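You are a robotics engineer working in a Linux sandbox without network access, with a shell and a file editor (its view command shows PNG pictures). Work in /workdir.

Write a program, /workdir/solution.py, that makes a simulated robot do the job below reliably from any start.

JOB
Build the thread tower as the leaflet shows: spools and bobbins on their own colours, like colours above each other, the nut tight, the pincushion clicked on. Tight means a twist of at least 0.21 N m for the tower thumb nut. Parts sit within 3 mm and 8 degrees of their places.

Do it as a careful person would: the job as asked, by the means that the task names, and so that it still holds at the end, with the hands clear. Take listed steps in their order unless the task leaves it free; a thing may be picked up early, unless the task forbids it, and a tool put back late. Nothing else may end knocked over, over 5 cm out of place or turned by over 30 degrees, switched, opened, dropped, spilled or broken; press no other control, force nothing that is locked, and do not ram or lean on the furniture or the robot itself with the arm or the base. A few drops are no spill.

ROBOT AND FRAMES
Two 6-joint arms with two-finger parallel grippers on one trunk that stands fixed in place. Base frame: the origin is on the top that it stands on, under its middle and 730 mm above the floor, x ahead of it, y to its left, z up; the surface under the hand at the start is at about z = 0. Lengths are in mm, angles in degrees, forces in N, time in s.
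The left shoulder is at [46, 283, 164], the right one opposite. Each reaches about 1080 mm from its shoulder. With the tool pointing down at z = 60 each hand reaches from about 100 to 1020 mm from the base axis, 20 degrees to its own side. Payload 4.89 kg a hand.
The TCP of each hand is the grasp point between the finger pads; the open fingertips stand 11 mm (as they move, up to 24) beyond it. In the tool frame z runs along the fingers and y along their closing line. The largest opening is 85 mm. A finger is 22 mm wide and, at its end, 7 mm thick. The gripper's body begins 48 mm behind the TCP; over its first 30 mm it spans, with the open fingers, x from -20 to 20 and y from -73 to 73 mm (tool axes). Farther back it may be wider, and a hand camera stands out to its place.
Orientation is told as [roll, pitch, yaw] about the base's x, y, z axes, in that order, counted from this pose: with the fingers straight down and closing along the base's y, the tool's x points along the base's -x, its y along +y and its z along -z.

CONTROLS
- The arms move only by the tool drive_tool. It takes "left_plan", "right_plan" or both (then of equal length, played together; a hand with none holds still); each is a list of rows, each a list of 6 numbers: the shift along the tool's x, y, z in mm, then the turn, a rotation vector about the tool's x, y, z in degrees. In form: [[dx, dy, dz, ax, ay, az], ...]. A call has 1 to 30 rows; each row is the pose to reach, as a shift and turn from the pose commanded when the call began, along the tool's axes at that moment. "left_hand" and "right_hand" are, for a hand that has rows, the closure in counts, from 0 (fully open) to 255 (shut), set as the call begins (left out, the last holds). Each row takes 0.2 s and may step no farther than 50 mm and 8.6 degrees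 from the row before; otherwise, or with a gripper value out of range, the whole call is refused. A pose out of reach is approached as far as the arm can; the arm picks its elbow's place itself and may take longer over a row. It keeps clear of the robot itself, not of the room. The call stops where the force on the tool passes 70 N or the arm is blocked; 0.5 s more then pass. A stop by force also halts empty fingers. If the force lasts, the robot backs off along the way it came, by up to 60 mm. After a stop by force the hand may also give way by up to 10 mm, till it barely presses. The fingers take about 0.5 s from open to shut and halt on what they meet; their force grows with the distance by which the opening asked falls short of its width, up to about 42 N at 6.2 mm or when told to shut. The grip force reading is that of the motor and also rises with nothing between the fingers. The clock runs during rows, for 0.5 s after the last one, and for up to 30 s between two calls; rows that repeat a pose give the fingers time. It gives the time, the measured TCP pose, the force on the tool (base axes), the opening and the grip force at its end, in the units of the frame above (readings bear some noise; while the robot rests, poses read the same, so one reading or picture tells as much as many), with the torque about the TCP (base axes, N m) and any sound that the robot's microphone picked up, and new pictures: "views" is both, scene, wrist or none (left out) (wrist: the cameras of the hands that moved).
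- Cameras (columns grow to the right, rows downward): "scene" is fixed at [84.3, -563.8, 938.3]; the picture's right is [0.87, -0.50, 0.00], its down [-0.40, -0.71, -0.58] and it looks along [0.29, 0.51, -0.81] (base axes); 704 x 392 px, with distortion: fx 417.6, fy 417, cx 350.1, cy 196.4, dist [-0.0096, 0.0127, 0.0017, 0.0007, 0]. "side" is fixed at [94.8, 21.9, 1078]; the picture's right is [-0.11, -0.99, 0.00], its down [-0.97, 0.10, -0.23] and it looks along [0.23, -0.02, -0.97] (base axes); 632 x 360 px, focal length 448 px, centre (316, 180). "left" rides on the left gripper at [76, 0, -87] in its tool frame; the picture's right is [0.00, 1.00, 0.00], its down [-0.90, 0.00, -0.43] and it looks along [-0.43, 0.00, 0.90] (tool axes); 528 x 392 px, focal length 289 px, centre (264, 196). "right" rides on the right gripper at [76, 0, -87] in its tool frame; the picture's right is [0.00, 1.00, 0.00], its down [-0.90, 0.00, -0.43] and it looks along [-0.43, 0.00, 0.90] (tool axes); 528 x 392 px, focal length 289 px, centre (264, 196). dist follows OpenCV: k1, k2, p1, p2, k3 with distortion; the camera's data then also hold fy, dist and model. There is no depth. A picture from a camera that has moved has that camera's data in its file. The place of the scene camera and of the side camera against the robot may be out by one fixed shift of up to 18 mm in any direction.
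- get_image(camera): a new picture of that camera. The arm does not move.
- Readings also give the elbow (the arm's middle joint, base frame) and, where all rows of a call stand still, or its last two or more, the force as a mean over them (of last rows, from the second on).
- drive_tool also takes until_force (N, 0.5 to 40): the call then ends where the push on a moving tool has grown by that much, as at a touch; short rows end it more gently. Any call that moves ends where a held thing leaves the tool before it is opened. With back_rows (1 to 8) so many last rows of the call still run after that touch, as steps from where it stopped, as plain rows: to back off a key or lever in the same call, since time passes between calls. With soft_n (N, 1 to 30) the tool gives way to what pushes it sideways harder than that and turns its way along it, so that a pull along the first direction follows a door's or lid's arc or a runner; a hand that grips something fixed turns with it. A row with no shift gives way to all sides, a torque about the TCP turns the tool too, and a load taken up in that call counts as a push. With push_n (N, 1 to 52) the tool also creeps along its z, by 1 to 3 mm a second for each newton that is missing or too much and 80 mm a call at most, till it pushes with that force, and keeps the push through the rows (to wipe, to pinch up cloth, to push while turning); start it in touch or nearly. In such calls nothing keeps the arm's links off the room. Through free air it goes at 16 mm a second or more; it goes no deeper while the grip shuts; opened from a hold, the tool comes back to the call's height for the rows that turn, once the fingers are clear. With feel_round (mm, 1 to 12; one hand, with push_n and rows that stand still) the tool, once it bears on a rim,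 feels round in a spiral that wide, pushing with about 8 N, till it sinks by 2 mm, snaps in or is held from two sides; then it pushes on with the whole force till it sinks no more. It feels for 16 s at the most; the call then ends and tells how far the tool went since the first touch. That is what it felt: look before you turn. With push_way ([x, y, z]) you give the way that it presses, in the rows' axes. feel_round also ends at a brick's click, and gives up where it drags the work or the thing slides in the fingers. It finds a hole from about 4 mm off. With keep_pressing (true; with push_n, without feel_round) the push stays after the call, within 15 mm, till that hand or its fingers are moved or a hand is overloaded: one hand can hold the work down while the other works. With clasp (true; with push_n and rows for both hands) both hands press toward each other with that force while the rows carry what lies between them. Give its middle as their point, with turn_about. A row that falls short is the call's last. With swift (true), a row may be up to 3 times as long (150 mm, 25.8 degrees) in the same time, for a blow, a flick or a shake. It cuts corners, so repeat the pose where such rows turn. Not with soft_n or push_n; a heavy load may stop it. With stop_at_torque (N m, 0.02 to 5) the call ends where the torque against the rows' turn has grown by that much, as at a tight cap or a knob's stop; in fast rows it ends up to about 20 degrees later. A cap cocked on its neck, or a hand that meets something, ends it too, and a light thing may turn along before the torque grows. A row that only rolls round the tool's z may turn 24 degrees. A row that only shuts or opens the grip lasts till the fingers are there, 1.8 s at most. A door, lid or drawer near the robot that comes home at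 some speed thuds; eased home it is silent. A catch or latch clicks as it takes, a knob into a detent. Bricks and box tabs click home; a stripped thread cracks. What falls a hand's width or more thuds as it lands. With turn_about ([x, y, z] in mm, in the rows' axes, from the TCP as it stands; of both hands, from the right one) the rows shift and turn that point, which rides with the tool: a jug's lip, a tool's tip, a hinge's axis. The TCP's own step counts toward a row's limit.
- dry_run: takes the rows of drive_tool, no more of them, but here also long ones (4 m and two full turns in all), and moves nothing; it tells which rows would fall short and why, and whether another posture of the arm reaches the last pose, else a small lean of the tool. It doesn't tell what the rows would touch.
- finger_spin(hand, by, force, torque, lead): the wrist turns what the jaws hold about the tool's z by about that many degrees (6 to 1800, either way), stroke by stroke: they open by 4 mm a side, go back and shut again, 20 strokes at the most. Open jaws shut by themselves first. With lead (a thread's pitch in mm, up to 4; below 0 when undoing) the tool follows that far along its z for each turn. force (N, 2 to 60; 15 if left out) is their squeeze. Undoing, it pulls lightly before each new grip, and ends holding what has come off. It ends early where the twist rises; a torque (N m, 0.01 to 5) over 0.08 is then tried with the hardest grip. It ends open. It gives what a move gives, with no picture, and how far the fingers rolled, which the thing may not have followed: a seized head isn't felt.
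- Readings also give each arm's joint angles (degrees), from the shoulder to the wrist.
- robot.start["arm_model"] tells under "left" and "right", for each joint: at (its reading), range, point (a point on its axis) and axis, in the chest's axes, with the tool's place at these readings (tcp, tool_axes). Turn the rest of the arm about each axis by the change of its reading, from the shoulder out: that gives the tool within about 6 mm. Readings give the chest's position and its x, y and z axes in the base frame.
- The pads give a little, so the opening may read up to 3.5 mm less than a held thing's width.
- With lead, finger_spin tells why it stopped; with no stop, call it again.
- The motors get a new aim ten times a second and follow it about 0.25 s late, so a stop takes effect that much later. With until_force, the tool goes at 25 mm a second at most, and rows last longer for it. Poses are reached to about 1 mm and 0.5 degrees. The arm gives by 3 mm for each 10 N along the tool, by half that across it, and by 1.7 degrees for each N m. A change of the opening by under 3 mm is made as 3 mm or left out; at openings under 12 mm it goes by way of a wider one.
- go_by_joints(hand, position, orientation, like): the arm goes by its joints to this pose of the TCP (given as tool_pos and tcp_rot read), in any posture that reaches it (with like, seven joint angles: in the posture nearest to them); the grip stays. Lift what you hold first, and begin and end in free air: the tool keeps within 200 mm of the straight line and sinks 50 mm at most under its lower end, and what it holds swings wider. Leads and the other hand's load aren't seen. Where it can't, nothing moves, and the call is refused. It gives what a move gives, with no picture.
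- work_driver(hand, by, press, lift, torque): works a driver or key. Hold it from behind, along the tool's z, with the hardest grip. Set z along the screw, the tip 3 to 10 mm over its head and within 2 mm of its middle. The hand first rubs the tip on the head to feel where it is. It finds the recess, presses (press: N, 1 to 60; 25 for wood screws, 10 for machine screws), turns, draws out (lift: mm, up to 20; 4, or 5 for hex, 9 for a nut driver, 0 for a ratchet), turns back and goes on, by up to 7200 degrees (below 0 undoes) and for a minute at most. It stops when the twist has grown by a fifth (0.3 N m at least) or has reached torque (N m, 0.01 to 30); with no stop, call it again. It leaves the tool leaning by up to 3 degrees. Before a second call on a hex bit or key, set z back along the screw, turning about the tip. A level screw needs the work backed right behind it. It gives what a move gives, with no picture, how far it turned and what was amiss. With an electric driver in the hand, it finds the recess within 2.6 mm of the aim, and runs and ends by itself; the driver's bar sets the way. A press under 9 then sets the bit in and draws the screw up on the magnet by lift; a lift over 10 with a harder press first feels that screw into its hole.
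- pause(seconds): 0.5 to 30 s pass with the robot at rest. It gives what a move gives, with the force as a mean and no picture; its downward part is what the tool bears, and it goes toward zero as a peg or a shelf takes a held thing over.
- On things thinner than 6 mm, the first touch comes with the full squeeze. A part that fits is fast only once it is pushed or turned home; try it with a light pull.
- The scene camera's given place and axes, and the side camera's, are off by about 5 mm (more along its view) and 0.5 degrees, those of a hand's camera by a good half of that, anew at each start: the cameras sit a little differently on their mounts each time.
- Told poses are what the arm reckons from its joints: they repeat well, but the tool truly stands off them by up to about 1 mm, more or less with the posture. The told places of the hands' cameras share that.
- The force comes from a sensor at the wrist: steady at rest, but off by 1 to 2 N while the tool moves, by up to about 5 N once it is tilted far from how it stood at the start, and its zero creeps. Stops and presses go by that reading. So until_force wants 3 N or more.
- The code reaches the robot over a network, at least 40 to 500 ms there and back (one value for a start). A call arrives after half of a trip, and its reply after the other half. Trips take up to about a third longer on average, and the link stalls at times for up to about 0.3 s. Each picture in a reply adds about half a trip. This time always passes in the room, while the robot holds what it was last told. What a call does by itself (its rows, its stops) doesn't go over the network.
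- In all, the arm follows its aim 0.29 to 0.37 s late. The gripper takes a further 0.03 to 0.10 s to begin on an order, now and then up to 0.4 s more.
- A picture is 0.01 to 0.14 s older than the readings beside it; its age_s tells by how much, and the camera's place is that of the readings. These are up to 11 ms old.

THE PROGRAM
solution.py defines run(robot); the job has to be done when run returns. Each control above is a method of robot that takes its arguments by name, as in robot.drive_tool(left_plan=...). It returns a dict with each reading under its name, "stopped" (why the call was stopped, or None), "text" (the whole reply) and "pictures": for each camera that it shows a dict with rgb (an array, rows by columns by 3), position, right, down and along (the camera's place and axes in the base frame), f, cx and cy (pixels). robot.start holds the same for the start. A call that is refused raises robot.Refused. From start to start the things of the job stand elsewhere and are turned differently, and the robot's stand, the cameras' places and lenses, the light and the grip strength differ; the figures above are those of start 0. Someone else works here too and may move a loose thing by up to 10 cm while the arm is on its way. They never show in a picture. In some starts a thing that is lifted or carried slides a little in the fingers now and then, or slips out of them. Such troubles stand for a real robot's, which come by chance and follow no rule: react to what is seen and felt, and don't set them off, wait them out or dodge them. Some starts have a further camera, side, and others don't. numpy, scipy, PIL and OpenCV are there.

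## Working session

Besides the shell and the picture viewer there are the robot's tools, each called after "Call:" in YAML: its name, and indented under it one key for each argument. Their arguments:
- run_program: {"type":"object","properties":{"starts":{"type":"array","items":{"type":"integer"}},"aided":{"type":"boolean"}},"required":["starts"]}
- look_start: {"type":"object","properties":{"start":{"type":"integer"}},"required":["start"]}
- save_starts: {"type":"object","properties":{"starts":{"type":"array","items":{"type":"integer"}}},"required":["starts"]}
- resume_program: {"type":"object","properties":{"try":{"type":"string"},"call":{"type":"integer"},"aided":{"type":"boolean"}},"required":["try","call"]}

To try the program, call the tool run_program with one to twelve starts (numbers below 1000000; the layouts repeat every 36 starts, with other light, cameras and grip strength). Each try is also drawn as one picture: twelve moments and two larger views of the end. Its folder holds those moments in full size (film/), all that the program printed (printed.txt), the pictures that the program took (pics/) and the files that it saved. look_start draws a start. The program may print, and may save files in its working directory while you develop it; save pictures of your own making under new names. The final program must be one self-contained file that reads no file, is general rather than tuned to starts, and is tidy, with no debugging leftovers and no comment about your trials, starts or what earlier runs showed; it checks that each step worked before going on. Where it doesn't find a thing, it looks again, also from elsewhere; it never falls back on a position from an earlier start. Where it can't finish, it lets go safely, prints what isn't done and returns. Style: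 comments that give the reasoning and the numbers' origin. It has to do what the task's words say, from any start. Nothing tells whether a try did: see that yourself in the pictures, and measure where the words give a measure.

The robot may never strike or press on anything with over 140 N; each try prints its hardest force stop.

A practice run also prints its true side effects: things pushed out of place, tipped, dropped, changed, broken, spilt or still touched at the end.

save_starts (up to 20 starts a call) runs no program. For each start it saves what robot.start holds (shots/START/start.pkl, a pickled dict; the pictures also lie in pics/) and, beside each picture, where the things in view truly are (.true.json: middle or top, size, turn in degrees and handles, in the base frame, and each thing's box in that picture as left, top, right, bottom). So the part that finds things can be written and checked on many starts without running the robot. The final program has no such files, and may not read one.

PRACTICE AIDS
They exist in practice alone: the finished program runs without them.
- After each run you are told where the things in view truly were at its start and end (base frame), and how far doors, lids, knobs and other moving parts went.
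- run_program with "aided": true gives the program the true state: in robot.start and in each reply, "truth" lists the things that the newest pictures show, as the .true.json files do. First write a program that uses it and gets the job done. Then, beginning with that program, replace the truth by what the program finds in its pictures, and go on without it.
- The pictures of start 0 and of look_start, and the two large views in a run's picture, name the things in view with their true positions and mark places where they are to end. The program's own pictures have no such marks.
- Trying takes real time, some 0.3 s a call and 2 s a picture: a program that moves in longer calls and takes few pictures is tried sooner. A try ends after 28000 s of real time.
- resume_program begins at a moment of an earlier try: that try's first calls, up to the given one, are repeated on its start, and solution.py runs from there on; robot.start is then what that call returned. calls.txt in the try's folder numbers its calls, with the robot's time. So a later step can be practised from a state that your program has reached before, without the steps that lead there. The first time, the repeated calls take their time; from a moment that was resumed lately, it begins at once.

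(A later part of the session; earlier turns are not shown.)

View /workdir/tmp/a.png

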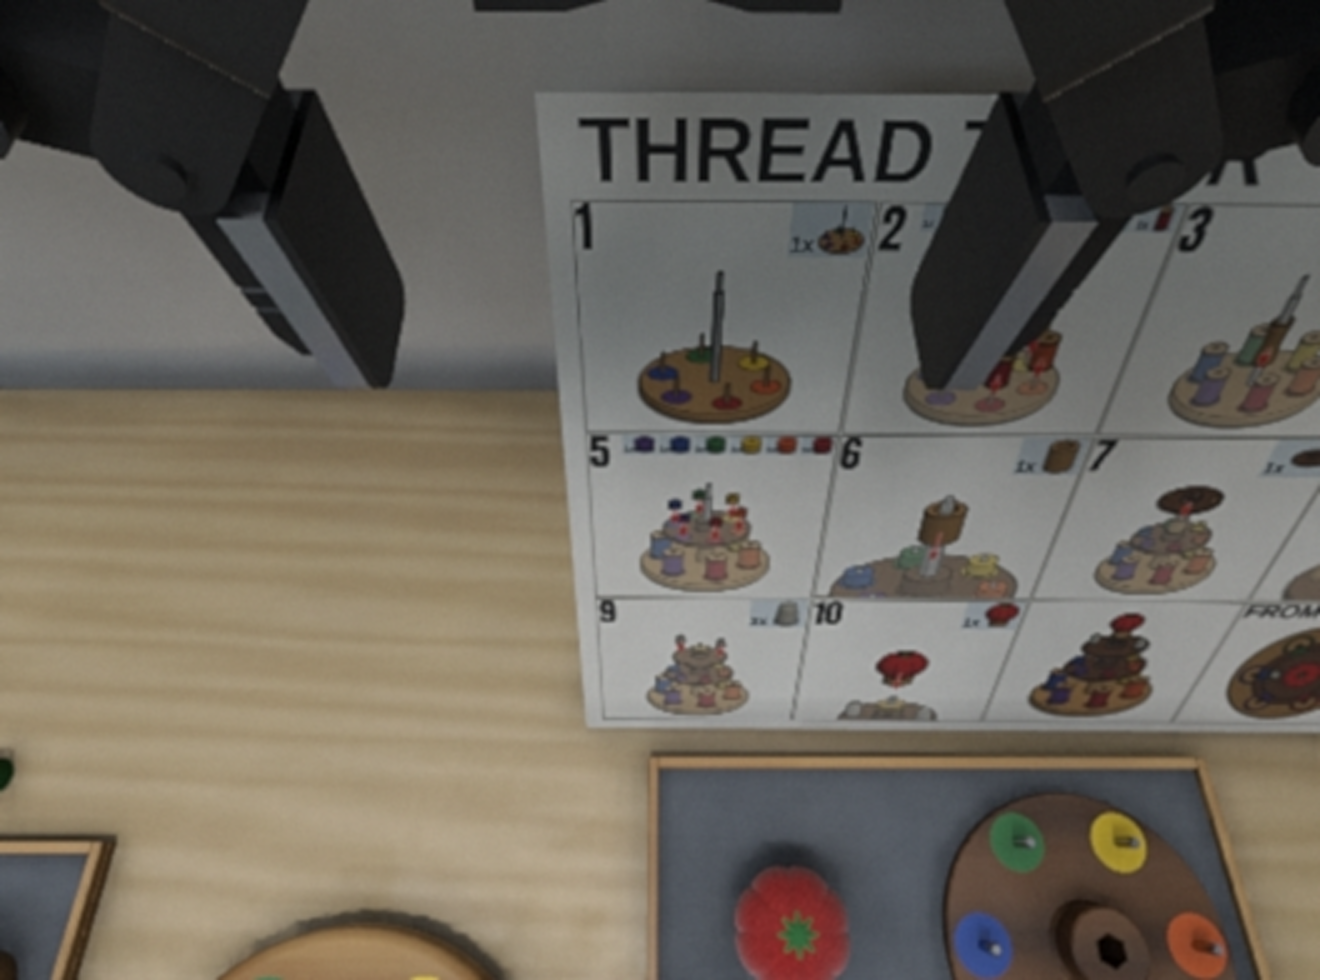

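```bash
cd /workdir; mkdir -p dev; cat > dev/xlib.py <<'E'
import numpy as np, cv2, pickle
from scipy.spatial.transform import Rotation as Rot
R0=np.diag([-1.,1.,-1.])
CAM=np.array([76.,0,-87])
def rot(r=0,p=0,y=0): return Rot.from_euler('xyz',[r,p,y],degrees=True).as_matrix()@R0
class X:
    def __init__(s,robot):
        s.r=robot; s.last=robot.start; s.n=0; s.log=[]
    def pose(s,h): return np.array(s.last[h+'_tool_pos'],float),rot(*s.last[h+'_tcp_rot'])
    def move(s,h,p,R=None,grip=None,step=40,turn=8,hold=0,**kw):
        while True:
            p0,Ra=s.pose(h)
            R=Ra if R is None else R
            d=Ra.T@(np.array(p,float)-p0); w=Rot.from_matrix(Ra.T@R).as_rotvec(degrees=True)
            n=max(1,int(np.ceil(max(np.linalg.norm(d)/step,np.linalg.norm(w)/turn))))
            rows=[[*(d*i/n),*(w*i/n)] for i in range(1,n+1)]
            rows+=[rows[-1]]*hold
            a={h+'_plan':[[float(v) for v in r] for r in rows[:30]]}
            if grip is not None:a[h+'_hand']=int(grip)
            s.last=s.r.drive_tool(**a,**kw)
            if n<=30 or s.last['stopped']:break
        L=s.last
        print('move',h,np.round(p,1),'->',L[h+'_tool_pos'],L[h+'_tcp_rot'],'F',L[h+'_contact_force'],'T',L[h+'_ft_torque'],'w',L[h+'_gripper_width'],L[h+'_gripper_force'],'t',L['time'],L['stopped'])
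        return s.last
    def shot(s,h,name=''):
        r=s.r.get_image(camera=h); p=r['pictures'][h]
        s.log.append(dict(name=name,cam=h,pic=p,read={k:v for k,v in s.last.items() if k not in('pictures',)},truth=r.get('truth')))
        return p
    def camto(s,h,c,R,**kw): return s.move(h,np.array(c)-R@CAM,R,**kw)
    def save(s): pickle.dump(s.log,open('log.pkl','wb'))
E
cat > dev/e1.py <<'E'
def run(robot):
    x=X(robot)
    R=rot(0,-32,0)
    n=np.array([-0.85,0,0.53])
    x.move('right',[480,-200,300],R)
    for v,ys in ((0.80,(-205,-300,-395,-490)),(0.53,(-490,-395,-300,-205)),(0.28,(-205,-300,-395,-490))):
        for y in ys:
            q=np.array([506,y,0])+v*np.array([161,0,257])
            x.camto('right',q+n*175,R)
            x.shot('right')
    print(x.last['text'])
    R=rot(0,25,0)
    x.camto('right',[340,-300,330],R); x.shot('right')
    x.camto('left',[380,230,330],R); x.shot('left')
    x.camto('right',[340,-40,380],R); x.shot('right')
    x.shot('scene');x.shot('side')
    x.save()
E
cat dev/xlib.py dev/e1.py > solution.py
```

```text
(no output)
```

Call:
run_program:
  starts: [0]
  aided: true

```text
start 0: the program ran to its end; ended at 33 s after 33 calls; force stops 0; side effects: none; picture: runs/002_start0/film.png
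truly, at the start (base frame, mm): thread tower base middle [320.0, -40.0, 93.0], turned -90.0 degrees; wooden spool middle [432.0, 312.0, 30.0], turned 177.0 degrees; matching bobbin middle [361.0, 239.0, 13.0], turned 133.0 degrees; wooden spool middle [358.0, 326.0, 30.0], turned -90.0 degrees; matching bobbin middle [295.0, 226.0, 13.0], turned -179.0 degrees; wooden spool middle [400.0, 186.0, 30.0], turned -31.0 degrees; matching bobbin middle [238.0, 326.0, 13.0], turned -90.0 degrees; wooden spool middle [261.0, 177.0, 30.0], turned -101.0 degrees; matching bobbin middle [486.0, 170.0, 6.0], turned -153.0 degrees; wooden spool middle [422.0, 260.0, 30.0], turned -90.0 degrees; matching bobbin middle [229.0, 221.0, 13.0], turned -171.0 degrees; wooden spool middle [489.0, 251.0, 23.0], turned -58.0 degrees; matching bobbin middle [307.0, 295.0, 13.0], turned -56.0 degrees; long column middle [395.0, 132.0, 39.0], turned -3.0 degrees; short column middle [342.0, 132.0, 21.0], turned -90.0 degrees; bobbin tier middle [412.0, -382.0, 20.0], turned -90.0 degrees
truly, at the end (base frame, mm): thread tower base middle [320.0, -40.0, 93.0], turned -90.0 degrees; wooden spool middle [432.0, 312.0, 30.0], turned 177.0 degrees; matching bobbin middle [361.0, 239.0, 13.0], turned 133.0 degrees; wooden spool middle [358.0, 326.0, 30.0], turned -90.0 degrees; matching bobbin middle [295.0, 226.0, 13.0], turned -179.0 degrees; wooden spool middle [400.0, 186.0, 30.0], turned -31.0 degrees; matching bobbin middle [238.0, 326.0, 13.0], turned -90.0 degrees; wooden spool middle [261.0, 177.0, 30.0], turned -101.0 degrees; matching bobbin middle [486.0, 170.0, 6.0], turned -153.0 degrees; wooden spool middle [422.0, 260.0, 30.0], turned -90.0 degrees; matching bobbin middle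 [229.0, 221.0, 13.0], turned -171.0 degrees; wooden spool middle [489.0, 251.0, 23.0], turned -58.0 degrees; matching bobbin middle [307.0, 295.0, 13.0], turned -56.0 degrees; long column middle [395.0, 132.0, 39.0], turned -3.0 degrees; short column middle [342.0, 132.0, 21.0], turned -90.0 degrees; bobbin tier middle [412.0, -382.0, 20.0], turned -90.0 degrees
 -0.17] w 85.2 0.1 t 7.2 None
move right [ 596.6 -490.   264.8] -> [595.7, -489.6, 264.6] [0.0, -32.0, -0.2] F [0.3, 2.7, -0.7] T [-0.34, 0.03, -0.18] w 85.2 0.1 t 9.1 None
move right [ 553.1 -490.   195.5] -> [553.4, -490.3, 195.8] [-0.1, -32.1, -0.2] F [0.2, 2.9, -0.2] T [-0.35, 0.05, -0.19] w 85.2 0.0 t 11.0 None
move right [ 553.1 -395.   195.5] -> [552.6, -395.1, 195.3] [-0.2, -32.0, 0.2] F [0.1, 2.9, -0.1] T [-0.36, 0.04, -0.19] w 85.2 0.0 t 12.9 None
move right [ 553.1 -300.   195.5] -> [553.1, -299.7, 195.8] [0.2, -32.1, -0.2] F [-0.1, 1.8, -0.4] T [-0.23, -0.03, -0.12] w 85.2 0.0 t 14.7 None
move right [ 553.1 -205.   195.5] -> [552.7, -204.9, 195.7] [0.2, -32.1, -0.1] F [-0.1, 2.8, -0.7] T [-0.33, -0.04, -0.19] w 85.2 0.1 t 16.6 None
move right [ 512.9 -205.   131.2] -> [512.7, -205.4, 132.1] [-0.2, -31.9, 0.2] F [0.5, 2.5, -0.1] T [-0.3, 0.08, -0.16] w 85.2 0.0 t 18.2 None
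move right [ 512.9 -300.   131.2] -> [512.9, -299.9, 130.2] [0.0, -31.8, 0.2] F [-0.3, 2.3, -1.2] T [-0.3, -0.08, -0.16] w 85.2 0.0 t 20.1 None
move right [ 512.9 -395.   131.2] -> [512.7, -394.9, 130.8] [0.2, -31.9, -0.3] F [-0.1, 2.7, -1.0] T [-0.34, -0.03, -0.18] w 85.2 0.1 t 22.0 None
move right [ 512.9 -490.   131.2] -> [513.1, -490.1, 132.0] [0.2, -31.9, -0.3] F [0.3, 2.6, -0.7] T [-0.32, 0.03, -0.17] w 85.2 0.0 t 23.8 None
time: 23.8
left_tool_pos: [563.9, 235.4, 301.5]
left_tcp_rot: [0.0, -0.1, 0.0]
left_contact_force: [0.3, 0.4, -0.1]
left_ft_torque: [-0.06, 0.03, 0.01]
left_gripper_width: 85.2
left_gripper_force: 0.0
left_joint angles: [5.7, 4.0, 0.0, 92.5, 96.6, 90.0, 5.7]
left_elbow: [89.0, 410.0, 588.0]
right_tool_pos: [513.1, -490.1, 132.0]
right_tcp_rot: [0.2, -31.9, -0.3]
right_contact_force: [0.3, 2.6, -0.7]
right_ft_torque: [-0.32, 0.03, -0.17]
right_gripper_width: 85.2
right_gripper_force: 0.0
right_joint angles: [-36.0, -5.9, 0.0, 144.6, 165.4, 71.9, -31.4]
right_elbow: [27.8, -388.9, 587.1]
right joints allow a turn about the tool's z of: [200.0, -140.0]
chest position: [0.1, 0.2, 164.0]
chest axes: [[1.0, 0.0, 0.0], [0.0, 1.0, 0.0], [0.0, 0.0, 1.0]]
move right [ 372.1 -300.   219. ] -> [370.7, -299.9, 218.1] [-0.4, 24.8, 0.2] F [0.1, -1.3, 0.3] T [0.19, 0.0, -0.1] w 85.2 0.0 t 26.7 None
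move left [412.1 230.  219. ] -> [411.6, 230.0, 219.1] [0.2, 24.9, 0.0] F [0.5, 0.9, 0.8] T [-0.13, 0.03, 0.08] w 85.2 0.2 t 29.0 None
move right [372.1 -40.  269. ] -> [371.6, -40.5, 268.7] [-0.4, 24.7, -0.1] F [0.2, -1.7, 0.4] T [0.23, 0.0, -0.12] w 85.2 0.0 t 31.6 None
```

```bash
cd /workdir; ls runs runs/002_start0 runs/002_start0/pics; python3 -c "
import pickle,cv2,numpy as np
L=pickle.load(open('runs/002_start0/log.pkl','rb'))
ims=[l['pic']['rgb'][::-1,::-1,::-1] for l in L]
o=[0,1,2,3,7,6,5,4,8,9,10,11]
for k in range(3):
    g=[cv2.resize(ims[i][70:330,130:400],None,fx=2.6,fy=2.6,interpolation=cv2.INTER_CUBIC) for i in o[4*k:4*k+4]]
    cv2.imwrite(f'tmp/l{k}.png',np.vstack([np.hstack(g[:2]),np.hstack(g[2:])]))
for k in (12,13,14): cv2.imwrite(f'tmp/t{k}.png',cv2.resize(ims[k],None,fx=2.5,fy=2.5,interpolation=cv2.INTER_CUBIC))
print(L[12]['truth'])
"
```

```text
runs:
002_start0

runs/002_start0:
calls.txt
film
film.png
log.pkl
pics
printed.txt
solution.py

runs/002_start0/pics:
000_left.json
000_left.png
000_right.json
000_right.png
000_scene.json
000_scene.png
000_side.json
000_side.png
003_right.json
003_right.png
006_right.json
006_right.png
008_right.json
008_right.png
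010_right.json
010_right.png
013_right.json
013_right.png
015_right.json
015_right.png
017_right.json
017_right.png
020_right.json
020_right.png
022_right.json
022_right.png
024_right.json
024_right.png
027_right.json
027_right.png
029_right.json
029_right.png
031_right.json
031_right.png
034_left.json
034_left.png
036_right.json
036_right.png
037_scene.json
037_scene.png
038_side.json
038_side.png
[{'name': 'thread tower base', 'centre': [320.0, -40.0, 93.0], 'size': [200.0, 200.0, 186.0], 'yaw': -90.0, 'tilt': 0, 'foot_top_z': [0.0, 186.0]}, {'name': 'wooden spool', 'centre': [432.0, 312.0, 30.0], 'size': [32.0, 30.0, 46.0], 'yaw': 177.0, 'tilt': 0, 'foot_top_z': [7.0, 53.0]}, {'name': 'matching bobbin', 'centre': [361.0, 239.0, 13.0], 'size': [20.0, 20.0, 12.0], 'yaw': 133.0, 'tilt': 0, 'foot_top_z': [7.0, 19.0]}, {'name': 'wooden spool', 'centre': [358.0, 326.0, 30.0], 'size': [32.0, 30.0, 46.0], 'yaw': -90.0, 'tilt': 0, 'foot_top_z': [7.0, 53.0]}, {'name': 'matching bobbin', 'centre': [295.0, 226.0, 13.0], 'size': [20.0, 20.0, 12.0], 'yaw': -179.0, 'tilt': 0, 'foot_top_z': [7.0, 19.0]}, {'name': 'wooden spool', 'centre': [400.0, 186.0, 30.0], 'size': [32.0, 30.0, 46.0], 'yaw': -31.0, 'tilt': 0, 'foot_top_z': [7.0, 53.0]}, {'name': 'matching bobbin', 'centre': [238.0, 326.0, 13.0], 'size': [20.0, 20.0, 12.0], 'yaw': -90.0, 'tilt': 0, 'foot_top_z': [7.0, 19.0]}, {'name': 'wooden spool', 'centre': [261.0, 177.0, 30.0], 'size': [32.0, 30.0, 46.0], 'yaw': -101.0, 'tilt': 0, 'foot_top_z': [7.0, 53.0]}, {'name': 'matching bobbin', 'centre': [486.0, 170.0, 6.0], 'size': [20.0, 20.0, 12.0], 'yaw': -153.0, 'tilt': 0, 'foot_top_z': [0.0, 12.0]}, {'name': 'wooden spool', 'centre': [422.0, 260.0, 30.0], 'size': [32.0, 30.0, 46.0], 'yaw': -90.0, 'tilt': 0, 'foot_top_z': [7.0, 53.0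]}, {'name': 'matching bobbin', 'centre': [229.0, 221.0, 13.0], 'size': [20.0, 20.0, 12.0], 'yaw': -171.0, 'tilt': 0, 'foot_top_z': [7.0, 19.0]}, {'name': 'wooden spool', 'centre': [489.0, 251.0, 23.0], 'size': [32.0, 30.0, 46.0], 'yaw': -58.0, 'tilt': 0, 'foot_top_z': [0.0, 46.0]}, {'name': 'matching bobbin', 'centre': [307.0, 295.0, 13.0], 'size': [20.0, 20.0, 12.0], 'yaw': -56.0, 'tilt': 0, 'foot_top_z': [7.0, 19.0]}, {'name': 'long column', 'centre': [395.0, 132.0, 39.0], 'size': [28.0, 26.0, 64.0], 'yaw': -3.0, 'tilt': 0, 'foot_top_z': [7.0, 71.0]}, {'name': 'short column', 'centre': [342.0, 132.0, 21.0], 'size': [28.0, 26.0, 28.0], 'yaw': -90.0, 'tilt': 0, 'foot_top_z': [7.0, 35.0]}, {'name': 'bobbin tier', 'centre': [412.0, -382.0, 20.0], 'size': [132.0, 132.0, 26.0], 'yaw': -90.0, 'tilt': 0, 'foot_top_z': [7.0, 33.0]}]
```

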